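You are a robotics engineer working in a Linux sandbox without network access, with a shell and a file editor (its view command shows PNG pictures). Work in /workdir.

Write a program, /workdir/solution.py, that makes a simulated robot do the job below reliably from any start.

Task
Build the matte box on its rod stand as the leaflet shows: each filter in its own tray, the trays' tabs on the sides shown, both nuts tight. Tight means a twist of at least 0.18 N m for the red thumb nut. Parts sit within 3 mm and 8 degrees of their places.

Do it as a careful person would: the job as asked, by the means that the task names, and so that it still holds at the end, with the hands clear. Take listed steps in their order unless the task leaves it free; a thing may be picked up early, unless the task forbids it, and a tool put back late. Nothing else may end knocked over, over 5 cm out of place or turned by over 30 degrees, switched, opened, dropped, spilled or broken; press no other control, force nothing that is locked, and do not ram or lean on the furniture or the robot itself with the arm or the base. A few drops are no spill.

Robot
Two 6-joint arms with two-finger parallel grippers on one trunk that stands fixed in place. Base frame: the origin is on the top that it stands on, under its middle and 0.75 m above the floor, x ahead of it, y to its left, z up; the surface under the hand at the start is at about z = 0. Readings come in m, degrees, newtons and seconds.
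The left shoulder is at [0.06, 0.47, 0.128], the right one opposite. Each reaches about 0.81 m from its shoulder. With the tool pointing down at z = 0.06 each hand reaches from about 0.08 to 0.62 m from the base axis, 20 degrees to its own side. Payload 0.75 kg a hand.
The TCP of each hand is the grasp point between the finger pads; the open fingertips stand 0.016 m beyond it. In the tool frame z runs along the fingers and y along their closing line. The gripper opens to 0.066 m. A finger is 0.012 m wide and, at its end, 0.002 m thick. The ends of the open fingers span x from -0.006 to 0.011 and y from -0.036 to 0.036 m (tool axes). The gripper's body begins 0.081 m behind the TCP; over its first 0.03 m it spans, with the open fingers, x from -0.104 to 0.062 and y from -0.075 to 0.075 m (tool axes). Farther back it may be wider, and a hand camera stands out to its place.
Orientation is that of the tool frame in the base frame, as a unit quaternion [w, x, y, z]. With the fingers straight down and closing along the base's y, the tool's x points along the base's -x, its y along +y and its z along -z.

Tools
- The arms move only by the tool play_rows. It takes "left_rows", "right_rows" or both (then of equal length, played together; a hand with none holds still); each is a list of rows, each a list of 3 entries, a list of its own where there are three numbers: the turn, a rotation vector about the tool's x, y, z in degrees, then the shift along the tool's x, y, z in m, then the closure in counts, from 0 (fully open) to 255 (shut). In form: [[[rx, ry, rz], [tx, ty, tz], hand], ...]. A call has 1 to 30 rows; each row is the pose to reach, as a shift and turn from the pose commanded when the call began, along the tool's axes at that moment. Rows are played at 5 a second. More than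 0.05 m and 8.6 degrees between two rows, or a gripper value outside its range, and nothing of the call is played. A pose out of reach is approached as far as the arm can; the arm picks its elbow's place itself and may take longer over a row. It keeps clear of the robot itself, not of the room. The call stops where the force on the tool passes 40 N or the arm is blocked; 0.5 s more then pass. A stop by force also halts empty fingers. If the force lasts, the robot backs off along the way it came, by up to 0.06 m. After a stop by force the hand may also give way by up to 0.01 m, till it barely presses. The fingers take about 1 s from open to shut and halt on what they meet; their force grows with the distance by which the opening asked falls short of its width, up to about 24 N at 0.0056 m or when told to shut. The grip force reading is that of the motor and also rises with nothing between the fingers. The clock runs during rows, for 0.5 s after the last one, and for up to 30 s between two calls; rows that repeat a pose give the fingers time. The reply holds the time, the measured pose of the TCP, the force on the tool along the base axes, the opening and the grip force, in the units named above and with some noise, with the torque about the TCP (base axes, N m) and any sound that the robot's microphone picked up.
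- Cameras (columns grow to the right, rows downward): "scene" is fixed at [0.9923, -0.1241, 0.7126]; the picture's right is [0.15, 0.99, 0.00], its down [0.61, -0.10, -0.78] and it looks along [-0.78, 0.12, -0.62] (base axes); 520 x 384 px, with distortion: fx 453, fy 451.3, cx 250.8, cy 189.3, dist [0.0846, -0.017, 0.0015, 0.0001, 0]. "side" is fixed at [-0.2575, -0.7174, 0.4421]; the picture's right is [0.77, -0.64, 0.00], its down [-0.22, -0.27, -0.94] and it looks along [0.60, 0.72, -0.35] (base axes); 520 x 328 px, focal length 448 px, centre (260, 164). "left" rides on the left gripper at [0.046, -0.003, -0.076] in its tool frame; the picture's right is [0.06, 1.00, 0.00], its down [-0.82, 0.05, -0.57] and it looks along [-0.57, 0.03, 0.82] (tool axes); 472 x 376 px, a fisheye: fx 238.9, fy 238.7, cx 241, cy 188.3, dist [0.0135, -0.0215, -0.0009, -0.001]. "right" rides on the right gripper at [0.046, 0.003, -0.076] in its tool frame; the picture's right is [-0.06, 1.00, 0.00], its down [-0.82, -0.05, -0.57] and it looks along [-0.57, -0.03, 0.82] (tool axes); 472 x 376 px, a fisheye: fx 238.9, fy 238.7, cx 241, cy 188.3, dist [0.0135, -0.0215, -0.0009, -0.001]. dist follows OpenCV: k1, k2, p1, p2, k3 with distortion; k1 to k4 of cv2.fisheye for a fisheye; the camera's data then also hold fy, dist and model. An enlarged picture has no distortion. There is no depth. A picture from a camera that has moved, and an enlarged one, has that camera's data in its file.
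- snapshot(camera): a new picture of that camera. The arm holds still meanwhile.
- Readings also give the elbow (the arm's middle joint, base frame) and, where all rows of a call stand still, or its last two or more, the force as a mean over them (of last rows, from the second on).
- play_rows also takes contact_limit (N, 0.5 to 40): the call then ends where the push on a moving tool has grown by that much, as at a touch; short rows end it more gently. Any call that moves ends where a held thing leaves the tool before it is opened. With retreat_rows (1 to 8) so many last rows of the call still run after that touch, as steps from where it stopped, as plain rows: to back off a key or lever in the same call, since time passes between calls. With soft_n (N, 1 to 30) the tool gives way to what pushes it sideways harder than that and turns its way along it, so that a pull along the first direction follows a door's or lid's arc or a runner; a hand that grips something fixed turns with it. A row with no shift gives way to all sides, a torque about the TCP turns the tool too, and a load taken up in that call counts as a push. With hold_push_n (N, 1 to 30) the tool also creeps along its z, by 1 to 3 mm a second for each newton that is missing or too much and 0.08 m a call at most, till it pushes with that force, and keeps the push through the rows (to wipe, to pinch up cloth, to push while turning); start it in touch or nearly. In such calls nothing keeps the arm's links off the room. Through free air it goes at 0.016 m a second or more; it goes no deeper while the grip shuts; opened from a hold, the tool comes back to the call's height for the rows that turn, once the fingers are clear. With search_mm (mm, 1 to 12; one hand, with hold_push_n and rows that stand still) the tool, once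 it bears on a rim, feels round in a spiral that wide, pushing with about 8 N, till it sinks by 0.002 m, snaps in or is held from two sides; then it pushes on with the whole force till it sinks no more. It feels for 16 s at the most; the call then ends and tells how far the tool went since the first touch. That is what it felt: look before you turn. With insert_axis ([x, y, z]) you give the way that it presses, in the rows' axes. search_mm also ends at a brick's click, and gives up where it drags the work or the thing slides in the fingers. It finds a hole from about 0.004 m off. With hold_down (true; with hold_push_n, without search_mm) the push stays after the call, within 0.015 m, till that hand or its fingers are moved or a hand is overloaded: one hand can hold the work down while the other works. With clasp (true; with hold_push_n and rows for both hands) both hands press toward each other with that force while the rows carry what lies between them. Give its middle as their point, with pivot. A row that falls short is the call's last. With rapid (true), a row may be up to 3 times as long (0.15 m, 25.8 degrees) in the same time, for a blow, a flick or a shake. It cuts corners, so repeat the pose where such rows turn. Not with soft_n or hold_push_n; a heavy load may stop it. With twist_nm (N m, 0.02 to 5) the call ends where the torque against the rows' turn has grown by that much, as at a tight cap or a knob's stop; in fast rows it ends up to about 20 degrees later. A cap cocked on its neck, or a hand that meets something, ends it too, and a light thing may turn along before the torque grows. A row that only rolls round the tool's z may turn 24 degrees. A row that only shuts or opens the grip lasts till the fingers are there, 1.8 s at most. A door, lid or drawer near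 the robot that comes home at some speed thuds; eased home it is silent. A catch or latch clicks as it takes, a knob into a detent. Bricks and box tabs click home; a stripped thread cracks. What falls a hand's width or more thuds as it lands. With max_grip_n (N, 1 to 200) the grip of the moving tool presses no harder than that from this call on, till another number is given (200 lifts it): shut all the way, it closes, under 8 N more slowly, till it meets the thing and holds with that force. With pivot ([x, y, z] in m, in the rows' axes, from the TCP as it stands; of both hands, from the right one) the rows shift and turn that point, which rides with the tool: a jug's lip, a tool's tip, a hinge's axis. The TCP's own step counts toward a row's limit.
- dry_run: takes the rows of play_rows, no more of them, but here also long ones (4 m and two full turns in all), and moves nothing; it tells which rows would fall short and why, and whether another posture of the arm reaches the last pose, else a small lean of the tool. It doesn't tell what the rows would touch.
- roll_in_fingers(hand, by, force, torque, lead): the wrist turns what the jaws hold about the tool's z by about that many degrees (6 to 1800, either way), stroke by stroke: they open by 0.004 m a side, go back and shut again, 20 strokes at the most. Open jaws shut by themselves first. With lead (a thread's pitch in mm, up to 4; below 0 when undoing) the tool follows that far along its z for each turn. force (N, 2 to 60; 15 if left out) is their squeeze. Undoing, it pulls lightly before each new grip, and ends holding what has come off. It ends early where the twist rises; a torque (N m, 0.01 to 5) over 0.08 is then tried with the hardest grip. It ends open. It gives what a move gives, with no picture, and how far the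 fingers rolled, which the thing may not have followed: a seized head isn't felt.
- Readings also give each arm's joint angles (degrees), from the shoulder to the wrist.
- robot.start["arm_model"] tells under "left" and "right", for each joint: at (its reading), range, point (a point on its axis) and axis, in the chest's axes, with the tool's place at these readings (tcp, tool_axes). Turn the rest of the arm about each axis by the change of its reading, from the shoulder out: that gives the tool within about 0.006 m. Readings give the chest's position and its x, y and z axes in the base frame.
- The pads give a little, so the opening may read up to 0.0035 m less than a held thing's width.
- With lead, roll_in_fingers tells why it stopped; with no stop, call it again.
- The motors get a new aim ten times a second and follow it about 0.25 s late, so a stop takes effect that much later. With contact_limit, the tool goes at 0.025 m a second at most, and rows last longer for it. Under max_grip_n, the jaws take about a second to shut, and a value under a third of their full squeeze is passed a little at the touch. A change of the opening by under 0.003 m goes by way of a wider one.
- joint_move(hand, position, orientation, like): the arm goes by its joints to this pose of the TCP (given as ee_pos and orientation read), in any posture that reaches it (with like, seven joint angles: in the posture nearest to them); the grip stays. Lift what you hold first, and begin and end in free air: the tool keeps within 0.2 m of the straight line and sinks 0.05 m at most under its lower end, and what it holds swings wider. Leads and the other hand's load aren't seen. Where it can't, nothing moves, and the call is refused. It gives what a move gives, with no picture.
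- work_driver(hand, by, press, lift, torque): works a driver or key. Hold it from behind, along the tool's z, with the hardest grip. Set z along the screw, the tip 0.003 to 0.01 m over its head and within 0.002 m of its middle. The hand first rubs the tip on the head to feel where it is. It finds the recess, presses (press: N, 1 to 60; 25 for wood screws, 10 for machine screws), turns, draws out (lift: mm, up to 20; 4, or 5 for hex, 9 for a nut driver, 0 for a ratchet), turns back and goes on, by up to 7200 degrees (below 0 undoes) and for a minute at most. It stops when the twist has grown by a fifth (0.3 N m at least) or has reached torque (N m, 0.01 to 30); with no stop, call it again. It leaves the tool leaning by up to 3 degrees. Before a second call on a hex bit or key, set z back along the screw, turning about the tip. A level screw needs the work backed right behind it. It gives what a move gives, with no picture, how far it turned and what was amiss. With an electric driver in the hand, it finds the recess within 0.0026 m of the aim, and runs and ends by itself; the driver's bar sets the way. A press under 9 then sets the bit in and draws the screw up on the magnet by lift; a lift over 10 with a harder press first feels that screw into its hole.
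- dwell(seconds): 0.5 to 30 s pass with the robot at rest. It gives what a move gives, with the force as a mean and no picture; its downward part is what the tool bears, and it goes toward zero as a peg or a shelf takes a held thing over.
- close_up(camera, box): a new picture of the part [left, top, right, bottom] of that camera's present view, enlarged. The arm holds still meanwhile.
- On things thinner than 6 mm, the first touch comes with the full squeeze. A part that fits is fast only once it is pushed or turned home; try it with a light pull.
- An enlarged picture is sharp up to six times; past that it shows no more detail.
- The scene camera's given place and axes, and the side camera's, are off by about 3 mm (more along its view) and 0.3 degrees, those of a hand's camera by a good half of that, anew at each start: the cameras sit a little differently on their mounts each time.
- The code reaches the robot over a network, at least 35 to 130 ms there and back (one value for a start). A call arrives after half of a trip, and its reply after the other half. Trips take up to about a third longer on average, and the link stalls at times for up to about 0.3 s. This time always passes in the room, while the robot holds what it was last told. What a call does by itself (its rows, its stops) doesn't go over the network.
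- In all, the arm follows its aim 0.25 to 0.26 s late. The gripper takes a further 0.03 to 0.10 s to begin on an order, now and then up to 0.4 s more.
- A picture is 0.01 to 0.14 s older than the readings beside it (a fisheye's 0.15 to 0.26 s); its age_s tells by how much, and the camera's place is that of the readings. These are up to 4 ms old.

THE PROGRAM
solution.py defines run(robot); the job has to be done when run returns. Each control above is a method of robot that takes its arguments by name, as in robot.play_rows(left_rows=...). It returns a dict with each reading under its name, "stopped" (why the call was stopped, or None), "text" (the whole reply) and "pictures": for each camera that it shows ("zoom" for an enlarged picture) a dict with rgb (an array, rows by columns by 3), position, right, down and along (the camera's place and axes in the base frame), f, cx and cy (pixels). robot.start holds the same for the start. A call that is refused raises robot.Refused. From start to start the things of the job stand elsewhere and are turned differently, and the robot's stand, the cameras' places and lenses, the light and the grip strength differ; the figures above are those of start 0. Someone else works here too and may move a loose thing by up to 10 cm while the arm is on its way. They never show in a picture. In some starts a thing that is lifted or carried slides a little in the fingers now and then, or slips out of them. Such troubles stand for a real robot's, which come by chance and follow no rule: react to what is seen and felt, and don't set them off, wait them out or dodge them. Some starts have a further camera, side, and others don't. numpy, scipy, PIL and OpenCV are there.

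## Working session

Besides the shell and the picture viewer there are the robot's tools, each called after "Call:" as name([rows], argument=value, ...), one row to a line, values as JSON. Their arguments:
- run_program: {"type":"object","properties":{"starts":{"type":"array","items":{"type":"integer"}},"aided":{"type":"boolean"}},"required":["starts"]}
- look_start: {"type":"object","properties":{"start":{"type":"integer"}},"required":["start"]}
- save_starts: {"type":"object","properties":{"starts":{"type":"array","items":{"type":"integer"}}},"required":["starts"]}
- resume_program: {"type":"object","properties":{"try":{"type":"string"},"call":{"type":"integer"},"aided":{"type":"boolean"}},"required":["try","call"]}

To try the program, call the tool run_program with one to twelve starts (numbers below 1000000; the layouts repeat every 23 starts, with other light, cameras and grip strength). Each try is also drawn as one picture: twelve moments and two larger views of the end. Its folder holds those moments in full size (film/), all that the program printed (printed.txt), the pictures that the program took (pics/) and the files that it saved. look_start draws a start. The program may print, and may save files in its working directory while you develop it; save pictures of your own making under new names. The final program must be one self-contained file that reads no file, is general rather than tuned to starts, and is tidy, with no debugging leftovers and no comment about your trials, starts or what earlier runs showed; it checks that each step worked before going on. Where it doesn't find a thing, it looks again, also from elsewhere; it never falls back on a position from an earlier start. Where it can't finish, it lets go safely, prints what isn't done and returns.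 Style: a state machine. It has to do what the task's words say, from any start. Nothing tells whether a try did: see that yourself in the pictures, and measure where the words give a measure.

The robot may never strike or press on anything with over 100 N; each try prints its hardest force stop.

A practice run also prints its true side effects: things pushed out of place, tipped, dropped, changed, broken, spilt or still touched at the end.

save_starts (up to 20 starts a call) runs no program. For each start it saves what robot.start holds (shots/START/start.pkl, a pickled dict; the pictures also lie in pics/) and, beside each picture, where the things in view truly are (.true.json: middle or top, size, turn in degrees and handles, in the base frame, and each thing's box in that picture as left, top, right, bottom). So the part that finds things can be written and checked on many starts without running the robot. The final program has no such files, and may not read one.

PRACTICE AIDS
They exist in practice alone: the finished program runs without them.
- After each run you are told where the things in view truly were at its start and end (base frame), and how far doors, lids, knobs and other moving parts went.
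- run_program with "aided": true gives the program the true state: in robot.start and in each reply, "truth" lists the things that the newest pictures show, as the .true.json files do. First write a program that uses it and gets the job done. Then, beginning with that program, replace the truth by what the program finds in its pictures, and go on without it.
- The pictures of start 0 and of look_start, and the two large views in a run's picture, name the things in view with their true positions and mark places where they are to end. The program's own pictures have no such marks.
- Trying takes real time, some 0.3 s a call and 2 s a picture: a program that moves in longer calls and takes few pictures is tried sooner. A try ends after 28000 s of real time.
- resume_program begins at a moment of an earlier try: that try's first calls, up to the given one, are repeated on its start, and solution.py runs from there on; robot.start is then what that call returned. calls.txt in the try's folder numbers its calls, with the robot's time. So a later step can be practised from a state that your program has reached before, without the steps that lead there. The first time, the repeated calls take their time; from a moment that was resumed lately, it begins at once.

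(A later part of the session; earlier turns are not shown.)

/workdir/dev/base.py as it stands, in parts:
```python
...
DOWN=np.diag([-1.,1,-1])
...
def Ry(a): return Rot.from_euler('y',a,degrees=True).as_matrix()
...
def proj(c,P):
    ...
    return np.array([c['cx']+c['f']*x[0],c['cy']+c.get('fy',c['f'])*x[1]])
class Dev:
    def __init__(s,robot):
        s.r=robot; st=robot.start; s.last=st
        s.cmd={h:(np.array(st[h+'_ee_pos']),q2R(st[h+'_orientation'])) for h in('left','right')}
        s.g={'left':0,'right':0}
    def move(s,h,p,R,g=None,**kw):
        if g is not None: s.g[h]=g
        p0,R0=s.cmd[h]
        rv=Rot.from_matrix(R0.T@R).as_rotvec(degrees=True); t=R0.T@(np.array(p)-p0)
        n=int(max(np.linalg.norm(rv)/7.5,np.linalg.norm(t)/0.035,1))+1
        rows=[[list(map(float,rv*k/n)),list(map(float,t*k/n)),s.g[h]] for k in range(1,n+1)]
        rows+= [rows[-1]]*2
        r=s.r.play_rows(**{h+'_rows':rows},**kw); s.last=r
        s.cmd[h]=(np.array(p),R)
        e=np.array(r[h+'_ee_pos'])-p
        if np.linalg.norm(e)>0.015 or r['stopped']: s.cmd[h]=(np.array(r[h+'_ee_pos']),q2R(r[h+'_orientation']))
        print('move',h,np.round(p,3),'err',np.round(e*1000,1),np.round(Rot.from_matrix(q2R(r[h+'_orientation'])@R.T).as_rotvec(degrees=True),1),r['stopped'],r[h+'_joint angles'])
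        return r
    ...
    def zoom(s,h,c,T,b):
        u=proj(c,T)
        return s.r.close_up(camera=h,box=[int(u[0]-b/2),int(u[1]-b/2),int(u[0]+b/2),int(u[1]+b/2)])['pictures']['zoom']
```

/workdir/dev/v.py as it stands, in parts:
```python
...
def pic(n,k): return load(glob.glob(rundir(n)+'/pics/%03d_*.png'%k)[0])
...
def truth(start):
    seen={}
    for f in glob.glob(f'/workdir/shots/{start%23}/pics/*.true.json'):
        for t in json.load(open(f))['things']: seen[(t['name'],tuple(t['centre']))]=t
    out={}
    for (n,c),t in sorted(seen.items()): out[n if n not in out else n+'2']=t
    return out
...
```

View /workdir/view/a.png

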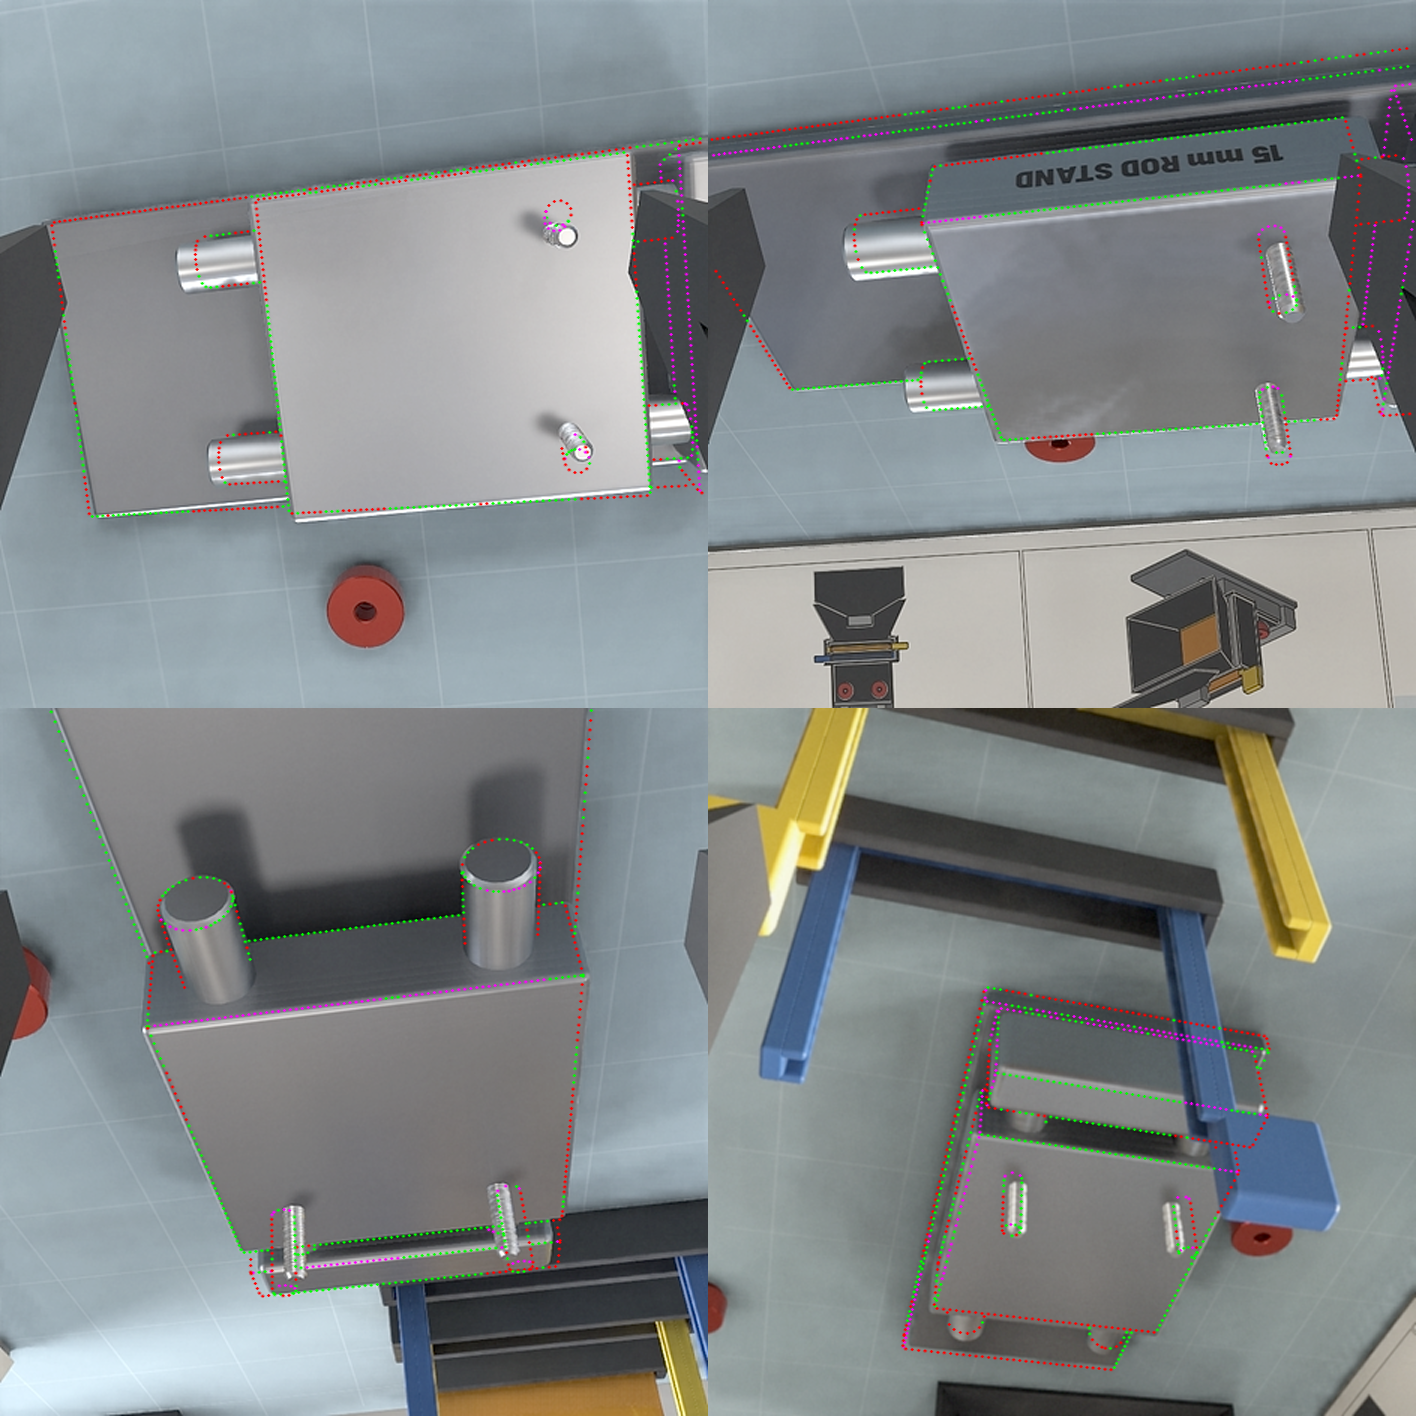

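```bash
cd /workdir; cat > solution.py <<'E'
import sys,json; sys.path.insert(0,'/workdir/dev')
from base import *
def run(robot):
    d=Dev(robot); t0=time.time()
    T={}
    for t in robot.start['truth']: T[t['name']+('2' if t['name'] in T else '')]=t
    bx,by=T['matte box kit board']['centre'][:2]
    d.move('left',[0.25,0.45,0.33],DOWN)
    d.move('right',[bx-0.05,by,0.29],Ry(-40)@DOWN)
    c=robot.snapshot(camera='right')['pictures']['right']
    log=[]
    d.zoom('right',c,[bx+0.085,by-0.06,0.05],150); log.append(('leaflet','right'))
    d.move('right',[0.3,-0.3,0.36],DOWN)
    for cam in ('scene','side'):
        c=robot.start['pictures'][cam]
        for n in ('rod stand','filter housing','lens hood','top flag','blue filter tray'):
            P=np.array(T[n]['centre']); dist=np.linalg.norm(P-c['position']); b=0.2*c['f']/dist
            u=proj(c,P); H,W=c['rgb'].shape[:2]
            if dist>1.15 or not(b/3<u[0]<W-b/3 and b/3<u[1]<H-b/3): continue
            try: d.zoom(cam,c,P,b); log.append((n,cam))
            except robot.Refused as e: print(e)
    json.dump(log,open('log.json','w'))
    print('wall',t0,time.time()-t0)
E
```

```text
(no output)
```

Call:
run_program(starts=[1,2,3,4,5,6,7,8,9,10,11,13], aided=true)

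```text
start 1: the program crashed; ended at 5 s after 4 calls; force stops 0; side effects: none; picture: runs/008_start1/film.png
truly, at the start (base frame, m): filter housing middle [0.431, 0.291, 0.062], turned 137.0 degrees; blue filter tray middle [0.256, 0.08, 0.076], turned -90.0 degrees; yellow filter tray middle [0.234, 0.138, 0.076], turned 90.0 degrees; grey square filter middle [0.245, 0.242, 0.061], turned -90.0 degrees; orange square filter middle [0.245, 0.192, 0.061], turned -90.0 degrees; lens hood middle [0.183, -0.308, 0.072], turned 167.0 degrees; top flag middle [0.44, -0.404, 0.027], turned 72.0 degrees; red thumb nut middle [0.38, -0.103, 0.018], turned -100.0 degrees; red thumb nut middle [0.383, -0.019, 0.018], turned -116.0 degrees; rod stand middle [0.295, -0.075, 0.042], turned -90.0 degrees; matte box kit board middle [0.405, -0.07, 0.024], turned -90.0 degrees; matte box leaflet middle [0.566, -0.07, 0.144], turned -90.0 degrees
truly, at the end (base frame, m): filter housing middle [0.431, 0.291, 0.062], turned 137.0 degrees; blue filter tray middle [0.256, 0.08, 0.076], turned -90.0 degrees; yellow filter tray middle [0.234, 0.138, 0.076], turned 90.0 degrees; grey square filter middle [0.245, 0.242, 0.061], turned -90.0 degrees; orange square filter middle [0.245, 0.192, 0.061], turned -90.0 degrees; lens hood middle [0.183, -0.308, 0.072], turned 167.0 degrees; top flag middle [0.44, -0.404, 0.027], turned 72.0 degrees; red thumb nut middle [0.38, -0.103, 0.018], turned -100.0 degrees; red thumb nut middle [0.383, -0.019, 0.018], turned -116.0 degrees; rod stand middle [0.295, -0.075, 0.042], turned -90.0 degrees; matte box leaflet middle [0.566, -0.07, 0.144], turned -90.0 degrees; matte box kit board middle [0.405, -0.07, 0.024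], turned -90.0 degrees
move left [0.25 0.45 0.33] err [ 0.4  1.1 -1. ] [-0.7  0.  -0.1] None [4.9, -28.1, 0.0, 97.0, 0.8, 111.1, 5.0]
move right [ 0.355 -0.07   0.29 ] err [-0.3 -0.8  4.4] [ 0.2 -0.1  0.2] None [67.3, 14.9, 0.0, 66.5, -36.6, 82.2, 66.9]
Traceback (most recent call last):
  File "solution.py", line 12, in run
    d.zoom('right',c,[bx+0.085,by-0.06,0.05],150); log.append(('leaflet','right'))
    ~~~~~~^^^^^^^^^^^^^^^^^^^^^^^^^^^^^^^^^^^^^^^
  File "/workdir/dev/base.py", line 52, in zoom
    return s.r.close_up(camera=h,box=[int(u[0]-b/2),int(u[1]-b/2),int(u[0]+b/2),int(u[1]+b/2)])['pictures']['zoom']
           ~~~~~~~~~~~~^^^^^^^^^^^^^^^^^^^^^^^^^^^^^^^^^^^^^^^^^^^^^^^^^^^^^^^^^^^^^^^^^^^^^^^^
Refused: -33 is not a number from 0 to 376

start 2: the program crashed; ended at 6 s after 4 calls; force stops 0; side effects: none; picture: runs/008_start2/film.png
truly, at the start (base frame, m): filter housing middle [0.456, 0.271, 0.059], turned -81.0 degrees; blue filter tray middle [0.306, 0.03, 0.076], turned -90.0 degrees; yellow filter tray middle [0.284, 0.088, 0.076], turned 90.0 degrees; grey square filter middle [0.295, 0.192, 0.061], turned -90.0 degrees; orange square filter middle [0.295, 0.142, 0.061], turned -90.0 degrees; lens hood middle [0.155, -0.272, 0.069], turned -126.0 degrees; top flag middle [0.366, -0.38, 0.018], turned -48.0 degrees; red thumb nut middle [0.236, -0.377, 0.018], turned -173.0 degrees; red thumb nut middle [0.439, -0.108, 0.018], turned 33.0 degrees; rod stand middle [0.345, -0.125, 0.042], turned -90.0 degrees; matte box kit board middle [0.455, -0.12, 0.024], turned -90.0 degrees; matte box leaflet middle [0.616, -0.12, 0.144], turned -90.0 degrees
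truly, at the end (base frame, m): filter housing middle [0.456, 0.271, 0.059], turned -81.0 degrees; blue filter tray middle [0.306, 0.03, 0.076], turned -90.0 degrees; yellow filter tray middle [0.284, 0.088, 0.076], turned 90.0 degrees; grey square filter middle [0.295, 0.192, 0.061], turned -90.0 degrees; orange square filter middle [0.295, 0.142, 0.061], turned -90.0 degrees; lens hood middle [0.155, -0.272, 0.069], turned -126.0 degrees; top flag middle [0.366, -0.38, 0.018], turned -48.0 degrees; red thumb nut middle [0.236, -0.377, 0.018], turned -173.0 degrees; red thumb nut middle [0.439, -0.108, 0.018], turned 33.0 degrees; rod stand middle [0.345, -0.125, 0.042], turned -90.0 degrees; matte box leaflet middle [0.616, -0.12, 0.144], turned -90.0 degrees; matte box kit board middle [0.455, -0.12, 0.024], turned -90.0 degrees
move left [0.25 0.45 0.33] err [-1.1  0.1 -3.3] [-0.8  0.3  0.1] None [5.1, -28.3, 0.0, 97.6, 0.9, 111.0, 5.5]
move right [ 0.405 -0.12   0.29 ] err [ 1.5  1.2 -5.7] [-0.4  0.7 -0.2] None [58.1, 11.4, 0.0, 73.1, -34.0, 75.5, 60.8]
Traceback (most recent call last):
  File "solution.py", line 12, in run
    d.zoom('right',c,[bx+0.085,by-0.06,0.05],150); log.append(('leaflet','right'))
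    ~~~~~~^^^^^^^^^^^^^^^^^^^^^^^^^^^^^^^^^^^^^^^
  File "/workdir/dev/base.py", line 52, in zoom
    return s.r.close_up(camera=h,box=[int(u[0]-b/2),int(u[1]-b/2),int(u[0]+b/2),int(u[1]+b/2)])['pictures']['zoom']
           ~~~~~~~~~~~~^^^^^^^^^^^^^^^^^^^^^^^^^^^^^^^^^^^^^^^^^^^^^^^^^^^^^^^^^^^^^^^^^^^^^^^^
Refused: -28 is not a number from 0 to 376

start 3: the program crashed; ended at 5 s after 4 calls; force stops 0; side effects: none; picture: runs/008_start3/film.png
truly, at the start (base frame, m): filter housing middle [0.429, 0.28, 0.064], turned -80.0 degrees; blue filter tray middle [0.206, 0.13, 0.076], turned -90.0 degrees; yellow filter tray middle [0.184, 0.188, 0.076], turned 90.0 degrees; grey square filter middle [0.195, 0.292, 0.061], turned -90.0 degrees; orange square filter middle [0.195, 0.242, 0.061], turned -90.0 degrees; lens hood middle [0.074, -0.238, 0.067], turned 33.0 degrees; top flag middle [0.346, -0.391, 0.009], turned -114.0 degrees; red thumb nut middle [0.161, -0.023, 0.018], turned -130.0 degrees; red thumb nut middle [0.216, -0.173, 0.018], turned 95.0 degrees; rod stand middle [0.245, -0.025, 0.042], turned -90.0 degrees; matte box leaflet middle [0.516, -0.02, 0.144], turned -90.0 degrees; matte box kit board middle [0.355, -0.02, 0.024], turned -90.0 degrees
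truly, at the end (base frame, m): filter housing middle [0.429, 0.28, 0.064], turned -80.0 degrees; blue filter tray middle [0.206, 0.13, 0.076], turned -90.0 degrees; yellow filter tray middle [0.184, 0.188, 0.076], turned 90.0 degrees; grey square filter middle [0.195, 0.292, 0.061], turned -90.0 degrees; orange square filter middle [0.195, 0.242, 0.061], turned -90.0 degrees; lens hood middle [0.074, -0.238, 0.067], turned 33.0 degrees; top flag middle [0.346, -0.391, 0.009], turned -114.0 degrees; red thumb nut middle [0.161, -0.023, 0.018], turned -130.0 degrees; red thumb nut middle [0.216, -0.173, 0.018], turned 95.0 degrees; rod stand middle [0.245, -0.025, 0.042], turned -90.0 degrees; matte box leaflet middle [0.516, -0.02, 0.144], turned -90.0 degrees; matte box kit board middle [0.355, -0.02, 0.024], turned -90.0 degrees
move left [0.25 0.45 0.33] err [ 0.5 -0.8 -3.8] [-0.8  0.7  0.1] None [5.3, -27.8, 0.0, 97.4, 0.9, 111.1, 5.7]
move right [ 0.305 -0.02   0.29 ] err [-0.7 -2.5  1.4] [-0.5  0.1 -0.2] None [75.5, 22.7, 0.0, 55.3, -38.6, 90.7, 71.0]
Traceback (most recent call last):
  File "solution.py", line 12, in run
    d.zoom('right',c,[bx+0.085,by-0.06,0.05],150); log.append(('leaflet','right'))
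    ~~~~~~^^^^^^^^^^^^^^^^^^^^^^^^^^^^^^^^^^^^^^^
  File "/workdir/dev/base.py", line 52, in zoom
    return s.r.close_up(camera=h,box=[int(u[0]-b/2),int(u[1]-b/2),int(u[0]+b/2),int(u[1]+b/2)])['pictures']['zoom']
           ~~~~~~~~~~~~^^^^^^^^^^^^^^^^^^^^^^^^^^^^^^^^^^^^^^^^^^^^^^^^^^^^^^^^^^^^^^^^^^^^^^^^
Refused: -32 is not a number from 0 to 376

start 4: the program crashed; ended at 5 s after 4 calls; force stops 0; side effects: none; picture: runs/008_start4/film.png
truly, at the start (base frame, m): filter housing middle [0.458, 0.196, 0.064], turned 72.0 degrees; blue filter tray middle [0.306, 0.03, 0.076], turned -90.0 degrees; yellow filter tray middle [0.284, 0.088, 0.076], turned 90.0 degrees; grey square filter middle [0.295, 0.192, 0.061], turned -90.0 degrees; orange square filter middle [0.295, 0.142, 0.061], turned -90.0 degrees; lens hood middle [0.185, -0.35, 0.071], turned -116.0 degrees; top flag middle [0.465, -0.392, 0.035], turned -90.0 degrees; red thumb nut middle [0.262, -0.005, 0.018], turned -18.0 degrees; red thumb nut middle [0.427, -0.071, 0.018], turned -71.0 degrees; rod stand middle [0.345, -0.125, 0.042], turned -90.0 degrees; matte box kit board middle [0.455, -0.12, 0.024], turned -90.0 degrees; matte box leaflet middle [0.616, -0.12, 0.144], turned -90.0 degrees
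truly, at the end (base frame, m): filter housing middle [0.458, 0.196, 0.064], turned 72.0 degrees; blue filter tray middle [0.306, 0.03, 0.076], turned -90.0 degrees; yellow filter tray middle [0.284, 0.088, 0.076], turned 90.0 degrees; grey square filter middle [0.295, 0.192, 0.061], turned -90.0 degrees; orange square filter middle [0.295, 0.142, 0.061], turned -90.0 degrees; lens hood middle [0.185, -0.35, 0.071], turned -116.0 degrees; top flag middle [0.465, -0.392, 0.035], turned -90.0 degrees; red thumb nut middle [0.262, -0.005, 0.018], turned -18.0 degrees; red thumb nut middle [0.427, -0.071, 0.018], turned -71.0 degrees; rod stand middle [0.345, -0.125, 0.042], turned -90.0 degrees; matte box leaflet middle [0.616, -0.12, 0.144], turned -90.0 degrees; matte box kit board middle [0.455, -0.12, 0.024], turned -90.0 degrees
move left [0.25 0.45 0.33] err [ 0.6 -0.4  0.3] [-0.7 -0.1  0. ] None [5.3, -28.0, 0.0, 96.6, 0.8, 111.3, 5.6]
move right [ 0.405 -0.12   0.29 ] err [ 1.   0.6 -5.4] [-0.4  0.6 -0.2] None [58.1, 11.1, 0.0, 73.6, -34.2, 75.2, 61.0]
Traceback (most recent call last):
  File "solution.py", line 12, in run
    d.zoom('right',c,[bx+0.085,by-0.06,0.05],150); log.append(('leaflet','right'))
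    ~~~~~~^^^^^^^^^^^^^^^^^^^^^^^^^^^^^^^^^^^^^^^
  File "/workdir/dev/base.py", line 52, in zoom
    return s.r.close_up(camera=h,box=[int(u[0]-b/2),int(u[1]-b/2),int(u[0]+b/2),int(u[1]+b/2)])['pictures']['zoom']
           ~~~~~~~~~~~~^^^^^^^^^^^^^^^^^^^^^^^^^^^^^^^^^^^^^^^^^^^^^^^^^^^^^^^^^^^^^^^^^^^^^^^^
Refused: -28 is not a number from 0 to 376

start 5: the program crashed; ended at 6 s after 4 calls; force stops 0; side effects: none; picture: runs/008_start5/film.png
truly, at the start (base frame, m): filter housing middle [0.381, 0.252, 0.064], turned 124.0 degrees; blue filter tray middle [0.206, 0.08, 0.076], turned -90.0 degrees; yellow filter tray middle [0.184, 0.138, 0.076], turned 90.0 degrees; grey square filter middle [0.195, 0.242, 0.061], turned -90.0 degrees; orange square filter middle [0.195, 0.192, 0.061], turned -90.0 degrees; lens hood middle [0.142, -0.347, 0.072], turned -104.0 degrees; top flag middle [0.365, -0.342, 0.035], turned -90.0 degrees; red thumb nut middle [0.351, -0.092, 0.018], turned -146.0 degrees; red thumb nut middle [0.386, 0.038, 0.018], turned 134.0 degrees; rod stand middle [0.245, -0.075, 0.042], turned -90.0 degrees; matte box kit board middle [0.355, -0.07, 0.024], turned -90.0 degrees; matte box leaflet middle [0.516, -0.07, 0.144], turned -90.0 degrees
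truly, at the end (base frame, m): filter housing middle [0.381, 0.252, 0.064], turned 124.0 degrees; blue filter tray middle [0.206, 0.08, 0.076], turned -90.0 degrees; yellow filter tray middle [0.184, 0.138, 0.076], turned 90.0 degrees; grey square filter middle [0.195, 0.242, 0.061], turned -90.0 degrees; orange square filter middle [0.195, 0.192, 0.061], turned -90.0 degrees; lens hood middle [0.142, -0.347, 0.072], turned -104.0 degrees; top flag middle [0.365, -0.342, 0.035], turned -90.0 degrees; red thumb nut middle [0.351, -0.092, 0.018], turned -146.0 degrees; red thumb nut middle [0.386, 0.038, 0.018], turned 134.0 degrees; rod stand middle [0.245, -0.075, 0.042], turned -90.0 degrees; matte box kit board middle [0.355, -0.07, 0.024], turned -90.0 degrees; matte box leaflet middle [0.516, -0.07, 0.144], turned -90.0 degrees
move left [0.25 0.45 0.33] err [-1.8 -0.3 -1.6] [-0.8 -0.3  0. ] None [5.4, -28.6, 0.0, 97.5, 0.8, 110.8, 5.6]
move right [ 0.305 -0.07   0.29 ] err [-0.9 -2.8 -6.6] [-1.5 -0.1  0.1] None [73.9, 11.5, 0.0, 73.5, -38.8, 84.7, 73.3]
Traceback (most recent call last):
  File "solution.py", line 12, in run
    d.zoom('right',c,[bx+0.085,by-0.06,0.05],150); log.append(('leaflet','right'))
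    ~~~~~~^^^^^^^^^^^^^^^^^^^^^^^^^^^^^^^^^^^^^^^
  File "/workdir/dev/base.py", line 52, in zoom
    return s.r.close_up(camera=h,box=[int(u[0]-b/2),int(u[1]-b/2),int(u[0]+b/2),int(u[1]+b/2)])['pictures']['zoom']
           ~~~~~~~~~~~~^^^^^^^^^^^^^^^^^^^^^^^^^^^^^^^^^^^^^^^^^^^^^^^^^^^^^^^^^^^^^^^^^^^^^^^^
Refused: -31 is not a number from 0 to 376

start 6: the program crashed; ended at 5 s after 4 calls; force stops 0; side effects: none; picture: runs/008_start6/film.png
truly, at the start (base frame, m): filter housing middle [0.446, 0.27, 0.064], turned -13.0 degrees; blue filter tray middle [0.256, 0.08, 0.076], turned -90.0 degrees; yellow filter tray middle [0.234, 0.138, 0.076], turned 90.0 degrees; grey square filter middle [0.245, 0.242, 0.061], turned -90.0 degrees; orange square filter middle [0.245, 0.192, 0.061], turned -90.0 degrees; lens hood middle [0.201, -0.318, 0.072], turned 109.0 degrees; top flag middle [0.397, -0.274, 0.019], turned -175.0 degrees; red thumb nut middle [0.288, -0.215, 0.018], turned 142.0 degrees; red thumb nut middle [0.129, -0.167, 0.007], turned 12.0 degrees; rod stand middle [0.295, -0.075, 0.042], turned -90.0 degrees; matte box kit board middle [0.405, -0.07, 0.024], turned -90.0 degrees; matte box leaflet middle [0.566, -0.07, 0.144], turned -90.0 degrees
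truly, at the end (base frame, m): filter housing middle [0.446, 0.27, 0.064], turned -13.0 degrees; blue filter tray middle [0.256, 0.08, 0.076], turned -90.0 degrees; yellow filter tray middle [0.234, 0.138, 0.076], turned 90.0 degrees; grey square filter middle [0.245, 0.242, 0.061], turned -90.0 degrees; orange square filter middle [0.245, 0.192, 0.061], turned -90.0 degrees; lens hood middle [0.201, -0.318, 0.072], turned 109.0 degrees; top flag middle [0.397, -0.274, 0.019], turned -175.0 degrees; red thumb nut middle [0.288, -0.215, 0.018], turned 142.0 degrees; red thumb nut middle [0.129, -0.167, 0.007], turned 12.0 degrees; rod stand middle [0.295, -0.075, 0.042], turned -90.0 degrees; matte box leaflet middle [0.566, -0.07, 0.144], turned -90.0 degrees; matte box kit board middle [0.405, -0.07, 0.024], turned -90.0 degrees
move left [0.25 0.45 0.33] err [-1.6  2.  -5.5] [-0.6  0.8  0.2] None [4.8, -28.3, 0.0, 98.0, 0.7, 111.0, 5.2]
move right [ 0.355 -0.07   0.29 ] err [ 1.2 -3.1 -0.3] [-0.4  0.1 -0.2] None [67.1, 15.0, 0.0, 67.2, -36.9, 82.3, 67.1]
Traceback (most recent call last):
  File "solution.py", line 12, in run
    d.zoom('right',c,[bx+0.085,by-0.06,0.05],150); log.append(('leaflet','right'))
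    ~~~~~~^^^^^^^^^^^^^^^^^^^^^^^^^^^^^^^^^^^^^^^
  File "/workdir/dev/base.py", line 52, in zoom
    return s.r.close_up(camera=h,box=[int(u[0]-b/2),int(u[1]-b/2),int(u[0]+b/2),int(u[1]+b/2)])['pictures']['zoom']
           ~~~~~~~~~~~~^^^^^^^^^^^^^^^^^^^^^^^^^^^^^^^^^^^^^^^^^^^^^^^^^^^^^^^^^^^^^^^^^^^^^^^^
Refused: -32 is not a number from 0 to 376

start 7: the program crashed; ended at 5 s after 4 calls; force stops 0; side effects: none; picture: runs/008_start7/film.png
truly, at the start (base frame, m): filter housing middle [0.338, 0.185, 0.064], turned 0.0 degrees; blue filter tray middle [0.206, 0.13, 0.076], turned -90.0 degrees; yellow filter tray middle [0.184, 0.188, 0.076], turned 90.0 degrees; grey square filter middle [0.195, 0.292, 0.061], turned -90.0 degrees; orange square filter middle [0.195, 0.242, 0.061], turned -90.0 degrees; lens hood middle [0.16, -0.246, 0.072], turned 48.0 degrees; top flag middle [0.318, -0.294, 0.035], turned -4.0 degrees; red thumb nut middle [0.329, 0.013, 0.018], turned -67.0 degrees; red thumb nut middle [0.377, -0.185, 0.018], turned -165.0 degrees; rod stand middle [0.245, -0.025, 0.042], turned -90.0 degrees; matte box kit board middle [0.355, -0.02, 0.024], turned -90.0 degrees; matte box leaflet middle [0.516, -0.02, 0.144], turned -90.0 degrees
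truly, at the end (base frame, m): filter housing middle [0.338, 0.185, 0.064], turned 0.0 degrees; blue filter tray middle [0.206, 0.13, 0.076], turned -90.0 degrees; yellow filter tray middle [0.184, 0.188, 0.076], turned 90.0 degrees; grey square filter middle [0.195, 0.292, 0.061], turned -90.0 degrees; orange square filter middle [0.195, 0.242, 0.061], turned -90.0 degrees; lens hood middle [0.16, -0.246, 0.072], turned 48.0 degrees; top flag middle [0.318, -0.294, 0.035], turned -4.0 degrees; red thumb nut middle [0.329, 0.013, 0.018], turned -67.0 degrees; red thumb nut middle [0.377, -0.185, 0.018], turned -165.0 degrees; rod stand middle [0.245, -0.025, 0.042], turned -90.0 degrees; matte box leaflet middle [0.516, -0.02, 0.144], turned -90.0 degrees; matte box kit board middle [0.355, -0.02, 0.024], turned -90.0 degrees
move left [0.25 0.45 0.33] err [-1.1  0.2 -2.5] [-0.3  0.3  0.1] None [5.5, -28.2, 0.0, 97.3, 0.4, 111.2, 5.7]
move right [ 0.305 -0.02   0.29 ] err [-0.6 -2.7  2.4] [-0.1  0.2 -0. ] None [75.4, 22.4, 0.0, 55.5, -38.2, 90.3, 71.1]
Traceback (most recent call last):
  File "solution.py", line 12, in run
    d.zoom('right',c,[bx+0.085,by-0.06,0.05],150); log.append(('leaflet','right'))
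    ~~~~~~^^^^^^^^^^^^^^^^^^^^^^^^^^^^^^^^^^^^^^^
  File "/workdir/dev/base.py", line 52, in zoom
    return s.r.close_up(camera=h,box=[int(u[0]-b/2),int(u[1]-b/2),int(u[0]+b/2),int(u[1]+b/2)])['pictures']['zoom']
           ~~~~~~~~~~~~^^^^^^^^^^^^^^^^^^^^^^^^^^^^^^^^^^^^^^^^^^^^^^^^^^^^^^^^^^^^^^^^^^^^^^^^
Refused: -32 is not a number from 0 to 376

start 8: the program crashed; ended at 7 s after 4 calls; force stops 0; side effects: none; picture: runs/008_start8/film.png
truly, at the start (base frame, m): filter housing middle [0.488, 0.173, 0.064], turned 108.0 degrees; blue filter tray middle [0.306, 0.03, 0.076], turned -90.0 degrees; yellow filter tray middle [0.284, 0.088, 0.076], turned 90.0 degrees; grey square filter middle [0.295, 0.192, 0.061], turned -90.0 degrees; orange square filter middle [0.295, 0.142, 0.061], turned -90.0 degrees; lens hood middle [0.215, -0.399, 0.072], turned 53.0 degrees; top flag middle [0.457, -0.475, 0.009], turned -89.0 degrees; red thumb nut middle [0.183, -0.277, 0.01], turned -50.0 degrees; red thumb nut middle [0.25, -0.26, 0.018], turned -171.0 degrees; rod stand middle [0.345, -0.125, 0.042], turned -90.0 degrees; matte box kit board middle [0.455, -0.12, 0.024], turned -90.0 degrees; matte box leaflet middle [0.616, -0.12, 0.144], turned -90.0 degrees
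truly, at the end (base frame, m): filter housing middle [0.488, 0.173, 0.064], turned 108.0 degrees; blue filter tray middle [0.306, 0.03, 0.076], turned -90.0 degrees; yellow filter tray middle [0.284, 0.088, 0.076], turned 90.0 degrees; grey square filter middle [0.295, 0.192, 0.061], turned -90.0 degrees; orange square filter middle [0.295, 0.142, 0.061], turned -90.0 degrees; lens hood middle [0.215, -0.399, 0.072], turned 53.0 degrees; top flag middle [0.457, -0.475, 0.009], turned -89.0 degrees; red thumb nut middle [0.183, -0.277, 0.01], turned -50.0 degrees; red thumb nut middle [0.25, -0.26, 0.018], turned -171.0 degrees; rod stand middle [0.345, -0.125, 0.042], turned -90.0 degrees; matte box leaflet middle [0.616, -0.12, 0.144], turned -90.0 degrees; matte box kit board middle [0.455, -0.12, 0.024], turned -90.0 degrees
move left [0.25 0.45 0.33] err [ 0.4  0.9 -1.3] [-0.9 -0.3  0.1] None [4.8, -28.3, 0.0, 97.2, 1.0, 110.8, 5.2]
move right [ 0.405 -0.12   0.29 ] err [-3.2 -1.7 -4.8] [-1.1  0.1  0.3] None [58.7, 10.2, 0.0, 75.0, -35.0, 75.1, 61.1]
Traceback (most recent call last):
  File "solution.py", line 12, in run
    d.zoom('right',c,[bx+0.085,by-0.06,0.05],150); log.append(('leaflet','right'))
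    ~~~~~~^^^^^^^^^^^^^^^^^^^^^^^^^^^^^^^^^^^^^^^
  File "/workdir/dev/base.py", line 52, in zoom
    return s.r.close_up(camera=h,box=[int(u[0]-b/2),int(u[1]-b/2),int(u[0]+b/2),int(u[1]+b/2)])['pictures']['zoom']
           ~~~~~~~~~~~~^^^^^^^^^^^^^^^^^^^^^^^^^^^^^^^^^^^^^^^^^^^^^^^^^^^^^^^^^^^^^^^^^^^^^^^^
Refused: -30 is not a number from 0 to 376

start 9: the program crashed; ended at 6 s after 4 calls; force stops 0; side effects: none; picture: runs/008_start9/film.png
truly, at the start (base frame, m): filter housing middle [0.484, 0.214, 0.064], turned -29.0 degrees; blue filter tray middle [0.306, 0.03, 0.076], turned -90.0 degrees; yellow filter tray middle [0.284, 0.088, 0.076], turned 90.0 degrees; grey square filter middle [0.295, 0.192, 0.061], turned -90.0 degrees; orange square filter middle [0.295, 0.142, 0.061], turned -90.0 degrees; lens hood middle [0.228, -0.294, 0.072], turned 87.0 degrees; top flag middle [0.271, -0.445, 0.012], turned -70.0 degrees; red thumb nut middle [0.489, 0.033, 0.018], turned 165.0 degrees; red thumb nut middle [0.463, -0.3, 0.018], turned -116.0 degrees; rod stand middle [0.345, -0.125, 0.042], turned -90.0 degrees; matte box kit board middle [0.455, -0.12, 0.024], turned -90.0 degrees; matte box leaflet middle [0.616, -0.12, 0.144], turned -90.0 degrees
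truly, at the end (base frame, m): filter housing middle [0.484, 0.214, 0.064], turned -29.0 degrees; blue filter tray middle [0.306, 0.03, 0.076], turned -90.0 degrees; yellow filter tray middle [0.284, 0.088, 0.076], turned 90.0 degrees; grey square filter middle [0.295, 0.192, 0.061], turned -90.0 degrees; orange square filter middle [0.295, 0.142, 0.061], turned -90.0 degrees; lens hood middle [0.228, -0.294, 0.072], turned 87.0 degrees; top flag middle [0.271, -0.445, 0.012], turned -70.0 degrees; red thumb nut middle [0.489, 0.033, 0.018], turned 165.0 degrees; red thumb nut middle [0.463, -0.3, 0.018], turned -116.0 degrees; rod stand middle [0.345, -0.125, 0.042], turned -90.0 degrees; matte box leaflet middle [0.616, -0.12, 0.144], turned -90.0 degrees; matte box kit board middle [0.455, -0.12, 0.024], turned -90.0 degrees
move left [0.25 0.45 0.33] err [-0.5 -0.4 -3.1] [-1.1 -0.2  0.3] None [5.0, -28.5, 0.0, 97.7, 1.2, 110.5, 5.6]
move right [ 0.405 -0.12   0.29 ] err [-0.8 -2.6 -1.9] [-0.5  0.4 -0. ] None [58.1, 10.3, 0.0, 74.1, -34.3, 75.4, 60.8]
Traceback (most recent call last):
  File "solution.py", line 12, in run
    d.zoom('right',c,[bx+0.085,by-0.06,0.05],150); log.append(('leaflet','right'))
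    ~~~~~~^^^^^^^^^^^^^^^^^^^^^^^^^^^^^^^^^^^^^^^
  File "/workdir/dev/base.py", line 52, in zoom
    return s.r.close_up(camera=h,box=[int(u[0]-b/2),int(u[1]-b/2),int(u[0]+b/2),int(u[1]+b/2)])['pictures']['zoom']
           ~~~~~~~~~~~~^^^^^^^^^^^^^^^^^^^^^^^^^^^^^^^^^^^^^^^^^^^^^^^^^^^^^^^^^^^^^^^^^^^^^^^^
Refused: -30 is not a number from 0 to 376

start 10: the program crashed; ended at 6 s after 4 calls; force stops 0; side effects: none; picture: runs/008_start10/film.png
truly, at the start (base frame, m): filter housing middle [0.378, 0.267, 0.064], turned -83.0 degrees; blue filter tray middle [0.256, 0.08, 0.076], turned -90.0 degrees; yellow filter tray middle [0.234, 0.138, 0.076], turned 90.0 degrees; grey square filter middle [0.245, 0.242, 0.061], turned -90.0 degrees; orange square filter middle [0.245, 0.192, 0.061], turned -90.0 degrees; lens hood middle [0.21, -0.297, 0.072], turned -112.0 degrees; top flag middle [0.422, -0.44, 0.012], turned -30.0 degrees; red thumb nut middle [0.198, -0.01, 0.018], turned -109.0 degrees; red thumb nut middle [0.392, -0.08, 0.018], turned 39.0 degrees; rod stand middle [0.295, -0.075, 0.042], turned -90.0 degrees; matte box kit board middle [0.405, -0.07, 0.024], turned -90.0 degrees; matte box leaflet middle [0.566, -0.07, 0.144], turned -90.0 degrees
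truly, at the end (base frame, m): filter housing middle [0.378, 0.267, 0.064], turned -83.0 degrees; blue filter tray middle [0.256, 0.08, 0.076], turned -90.0 degrees; yellow filter tray middle [0.234, 0.138, 0.076], turned 90.0 degrees; grey square filter middle [0.245, 0.242, 0.061], turned -90.0 degrees; orange square filter middle [0.245, 0.192, 0.061], turned -90.0 degrees; lens hood middle [0.21, -0.297, 0.072], turned -112.0 degrees; top flag middle [0.422, -0.44, 0.012], turned -30.0 degrees; red thumb nut middle [0.198, -0.01, 0.018], turned -109.0 degrees; red thumb nut middle [0.392, -0.08, 0.018], turned 39.0 degrees; rod stand middle [0.295, -0.075, 0.042], turned -90.0 degrees; matte box leaflet middle [0.566, -0.07, 0.144], turned -90.0 degrees; matte box kit board middle [0.405, -0.07, 0.024], turned -90.0 degrees
move left [0.25 0.45 0.33] err [-0.9  0.   0.4] [-0.9  0.  -0.1] None [5.1, -28.2, 0.0, 96.7, 0.9, 111.4, 5.3]
move right [ 0.355 -0.07   0.29 ] err [-1.6 -1.8 -0.6] [-0.4  0.3  0.1] None [67.4, 15.0, 0.0, 67.2, -36.6, 82.3, 67.2]
Traceback (most recent call last):
  File "solution.py", line 12, in run
    d.zoom('right',c,[bx+0.085,by-0.06,0.05],150); log.append(('leaflet','right'))
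    ~~~~~~^^^^^^^^^^^^^^^^^^^^^^^^^^^^^^^^^^^^^^^
  File "/workdir/dev/base.py", line 52, in zoom
    return s.r.close_up(camera=h,box=[int(u[0]-b/2),int(u[1]-b/2),int(u[0]+b/2),int(u[1]+b/2)])['pictures']['zoom']
           ~~~~~~~~~~~~^^^^^^^^^^^^^^^^^^^^^^^^^^^^^^^^^^^^^^^^^^^^^^^^^^^^^^^^^^^^^^^^^^^^^^^^
Refused: -30 is not a number from 0 to 376

start 11: the program crashed; ended at 6 s after 4 calls; force stops 0; side effects: none; picture: runs/008_start11/film.png
truly, at the start (base frame, m): filter housing middle [0.432, 0.232, 0.064], turned -170.0 degrees; blue filter tray middle [0.256, 0.08, 0.076], turned -90.0 degrees; yellow filter tray middle [0.234, 0.138, 0.076], turned 90.0 degrees; grey square filter middle [0.245, 0.242, 0.061], turned -90.0 degrees; orange square filter middle [0.245, 0.192, 0.061], turned -90.0 degrees; lens hood middle [0.172, -0.317, 0.072], turned 40.0 degrees; top flag middle [0.462, -0.429, 0.009], turned -74.0 degrees; red thumb nut middle [0.135, -0.103, 0.013], turned 78.0 degrees; red thumb nut middle [0.354, -0.253, 0.018], turned 34.0 degrees; rod stand middle [0.295, -0.075, 0.042], turned -90.0 degrees; matte box kit board middle [0.405, -0.07, 0.024], turned -90.0 degrees; matte box leaflet middle [0.566, -0.07, 0.144], turned -90.0 degrees
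truly, at the end (base frame, m): filter housing middle [0.432, 0.232, 0.064], turned -170.0 degrees; blue filter tray middle [0.256, 0.08, 0.076], turned -90.0 degrees; yellow filter tray middle [0.234, 0.138, 0.076], turned 90.0 degrees; grey square filter middle [0.245, 0.242, 0.061], turned -90.0 degrees; orange square filter middle [0.245, 0.192, 0.061], turned -90.0 degrees; lens hood middle [0.172, -0.317, 0.072], turned 40.0 degrees; top flag middle [0.462, -0.429, 0.009], turned -74.0 degrees; red thumb nut middle [0.135, -0.103, 0.013], turned 78.0 degrees; red thumb nut middle [0.354, -0.253, 0.018], turned 34.0 degrees; rod stand middle [0.295, -0.075, 0.042], turned -90.0 degrees; matte box leaflet middle [0.566, -0.07, 0.144], turned -90.0 degrees; matte box kit board middle [0.405, -0.07, 0.024], turned -90.0 degrees
move left [0.25 0.45 0.33] err [ 0.8  1.2 -5.7] [-0.8  0.9  0.1] None [4.8, -27.8, 0.0, 97.7, 0.9, 110.9, 5.2]
move right [ 0.355 -0.07   0.29 ] err [-0.  -3.9 -1.5] [-0.5  0.4 -0.2] None [67.2, 14.9, 0.0, 67.4, -36.6, 82.4, 67.2]
Traceback (most recent call last):
  File "solution.py", line 12, in run
    d.zoom('right',c,[bx+0.085,by-0.06,0.05],150); log.append(('leaflet','right'))
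    ~~~~~~^^^^^^^^^^^^^^^^^^^^^^^^^^^^^^^^^^^^^^^
  File "/workdir/dev/base.py", line 52, in zoom
    return s.r.close_up(camera=h,box=[int(u[0]-b/2),int(u[1]-b/2),int(u[0]+b/2),int(u[1]+b/2)])['pictures']['zoom']
           ~~~~~~~~~~~~^^^^^^^^^^^^^^^^^^^^^^^^^^^^^^^^^^^^^^^^^^^^^^^^^^^^^^^^^^^^^^^^^^^^^^^^
Refused: -31 is not a number from 0 to 376

start 13: the program crashed; ended at 7 s after 4 calls; force stops 0; side effects: none; picture: runs/008_start13/film.png
truly, at the start (base frame, m): filter housing middle [0.423, 0.247, 0.064], turned 73.0 degrees; blue filter tray middle [0.256, 0.08, 0.076], turned -90.0 degrees; yellow filter tray middle [0.234, 0.138, 0.076], turned 90.0 degrees; grey square filter middle [0.245, 0.242, 0.061], turned -90.0 degrees; orange square filter middle [0.245, 0.192, 0.061], turned -90.0 degrees; lens hood middle [0.156, -0.313, 0.072], turned -158.0 degrees; top flag middle [0.375, -0.422, 0.021], turned 23.0 degrees; red thumb nut middle [0.388, 0.129, 0.018], turned -16.0 degrees; red thumb nut middle [0.427, 0.075, 0.018], turned 160.0 degrees; rod stand middle [0.295, -0.075, 0.042], turned -90.0 degrees; matte box kit board middle [0.405, -0.07, 0.024], turned -90.0 degrees; matte box leaflet middle [0.566, -0.07, 0.144], turned -90.0 degrees
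truly, at the end (base frame, m): filter housing middle [0.423, 0.247, 0.064], turned 73.0 degrees; blue filter tray middle [0.256, 0.08, 0.076], turned -90.0 degrees; yellow filter tray middle [0.234, 0.138, 0.076], turned 90.0 degrees; grey square filter middle [0.245, 0.242, 0.061], turned -90.0 degrees; orange square filter middle [0.245, 0.192, 0.061], turned -90.0 degrees; lens hood middle [0.156, -0.313, 0.072], turned -158.0 degrees; top flag middle [0.375, -0.422, 0.021], turned 23.0 degrees; red thumb nut middle [0.388, 0.129, 0.018], turned -16.0 degrees; red thumb nut middle [0.427, 0.075, 0.018], turned 160.0 degrees; rod stand middle [0.295, -0.075, 0.042], turned -90.0 degrees; matte box leaflet middle [0.566, -0.07, 0.144], turned -90.0 degrees; matte box kit board middle [0.405, -0.07, 0.024], turned -90.0 degrees
move left [0.25 0.45 0.33] err [ 3.5  1.8 -6.1] [-1.1  0.5  0.2] None [4.3, -27.6, 0.0, 97.7, 1.2, 110.3, 4.9]
move right [ 0.355 -0.07   0.29 ] err [ 0.3 -0.4 -5. ] [-1.1 -0.2  0.1] None [67.5, 15.5, 0.0, 67.5, -37.4, 82.1, 67.4]
Traceback (most recent call last):
  File "solution.py", line 12, in run
    d.zoom('right',c,[bx+0.085,by-0.06,0.05],150); log.append(('leaflet','right'))
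    ~~~~~~^^^^^^^^^^^^^^^^^^^^^^^^^^^^^^^^^^^^^^^
  File "/workdir/dev/base.py", line 52, in zoom
    return s.r.close_up(camera=h,box=[int(u[0]-b/2),int(u[1]-b/2),int(u[0]+b/2),int(u[1]+b/2)])['pictures']['zoom']
           ~~~~~~~~~~~~^^^^^^^^^^^^^^^^^^^^^^^^^^^^^^^^^^^^^^^^^^^^^^^^^^^^^^^^^^^^^^^^^^^^^^^^
Refused: -32 is not a number from 0 to 376
```

```bash
cd /workdir; ls runs; grep -h wall runs/*/printed.txt; ls runs/008*
```

```text
003_start0
004_start0
005_start0
006_start5
007_start12
008_start1
008_start10
008_start11
008_start13
008_start2
008_start3
008_start4
008_start5
008_start6
008_start7
008_start8
008_start9
runs/008_start1:
calls.txt
film
film.png
pics
printed.txt
solution.py

runs/008_start10:
calls.txt
film
film.png
pics
printed.txt
solution.py

runs/008_start11:
calls.txt
film
film.png
pics
printed.txt
solution.py

runs/008_start13:
calls.txt
film
film.png
pics
printed.txt
solution.py

runs/008_start2:
calls.txt
film
film.png
pics
printed.txt
solution.py

runs/008_start3:
calls.txt
film
film.png
pics
printed.txt
solution.py

runs/008_start4:
calls.txt
film
film.png
pics
printed.txt
solution.py

runs/008_start5:
calls.txt
film
film.png
pics
printed.txt
solution.py

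runs/008_start6:
calls.txt
film
film.png
pics
printed.txt
solution.py

runs/008_start7:
calls.txt
film
film.png
pics
printed.txt
solution.py

runs/008_start8:
calls.txt
film
film.png
pics
printed.txt
solution.py

runs/008_start9:
calls.txt
film
film.png
pics
printed.txt
solution.py
```

```bash
cd /workdir; stat -c '%y %n' runs/008_*/printed.txt runs/008_*/solution.py | sort | cut -c12-19,36- | tr '\n' ';' | cut -c1-900; echo
python3 - <<'E'
s=open('/workdir/dev/base.py').read()
s=s.replace("""        u=proj(c,T)
        return""","""        u=proj(c,T); H,W=c['rgb'].shape[:2]; b=min(b,H-2); u=np.clip(u,b/2,[W-b/2,H-b/2])
        return""")
s=s.replace("        print('move',h","        log('move',h")
s=s.replace("class Dev:","def log(*a):\n    with open('log.txt','a') as f: print(*a,file=f)\nclass Dev:")
open('/workdir/dev/base.py','w').write(s)
s=open('/workdir/solution.py').read()
s=s.replace("log=[]","L=[]").replace("log.append","L.append").replace("json.dump(log","json.dump(L").replace("print('wall'","log('wall'").replace("Ry(-40)","Ry(-25)").replace("[bx-0.05,by,0.29]","[bx-0.06,by-0.04,0.24]")
open('/workdir/solution.py','w').write(s)
E
```

```text
09:59:01 runs/008_start5/solution.py;09:59:06 runs/008_start6/solution.py;09:59:06 runs/008_start10/solution.py;09:59:08 runs/008_start11/solution.py;09:59:13 runs/008_start5/printed.txt;09:59:17 runs/008_start6/printed.txt;09:59:18 runs/008_start10/printed.txt;09:59:19 runs/008_start11/printed.txt;09:59:43 runs/008_start9/solution.py;09:59:46 runs/008_start4/solution.py;09:59:47 runs/008_start2/solution.py;09:59:48 runs/008_start1/solution.py;09:59:53 runs/008_start9/printed.txt;09:59:56 runs/008_start4/printed.txt;09:59:59 runs/008_start1/printed.txt;09:59:59 runs/008_start2/printed.txt;10:00:26 runs/008_start7/solution.py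;10:00:29 runs/008_start3/solution.py;10:00:34 runs/008_start7/printed.txt;10:00:34 runs/008_start13/solution.py;10:00:37 runs/008_start8/solution.py;10:00:39 runs/008_start3/printed.txt;10:00:46 runs/008_start13/printed.txt;10:00:49 runs/008_start8/printed.txt;
```

Call:
run_program(starts=[3], aided=true)

```text
start 3: the program ran to its end; ended at 8 s after 10 calls; force stops 0; side effects: none; picture: runs/009_start3/film.png
truly, at the start (base frame, m): filter housing middle [0.429, 0.28, 0.064], turned -80.0 degrees; blue filter tray middle [0.206, 0.13, 0.076], turned -90.0 degrees; yellow filter tray middle [0.184, 0.188, 0.076], turned 90.0 degrees; grey square filter middle [0.195, 0.292, 0.061], turned -90.0 degrees; orange square filter middle [0.195, 0.242, 0.061], turned -90.0 degrees; lens hood middle [0.074, -0.238, 0.067], turned 33.0 degrees; top flag middle [0.346, -0.391, 0.009], turned -114.0 degrees; red thumb nut middle [0.161, -0.023, 0.018], turned -130.0 degrees; red thumb nut middle [0.216, -0.173, 0.018], turned 95.0 degrees; rod stand middle [0.245, -0.025, 0.042], turned -90.0 degrees; matte box leaflet middle [0.516, -0.02, 0.144], turned -90.0 degrees; matte box kit board middle [0.355, -0.02, 0.024], turned -90.0 degrees
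truly, at the end (base frame, m): filter housing middle [0.429, 0.28, 0.064], turned -80.0 degrees; blue filter tray middle [0.206, 0.13, 0.076], turned -90.0 degrees; yellow filter tray middle [0.184, 0.188, 0.076], turned 90.0 degrees; grey square filter middle [0.195, 0.292, 0.061], turned -90.0 degrees; orange square filter middle [0.195, 0.242, 0.061], turned -90.0 degrees; lens hood middle [0.074, -0.238, 0.067], turned 33.0 degrees; top flag middle [0.346, -0.391, 0.009], turned -114.0 degrees; red thumb nut middle [0.161, -0.023, 0.018], turned -130.0 degrees; red thumb nut middle [0.216, -0.173, 0.018], turned 95.0 degrees; matte box leaflet middle [0.516, -0.02, 0.144], turned -90.0 degrees; rod stand middle [0.245, -0.025, 0.042], turned -90.0 degrees
```

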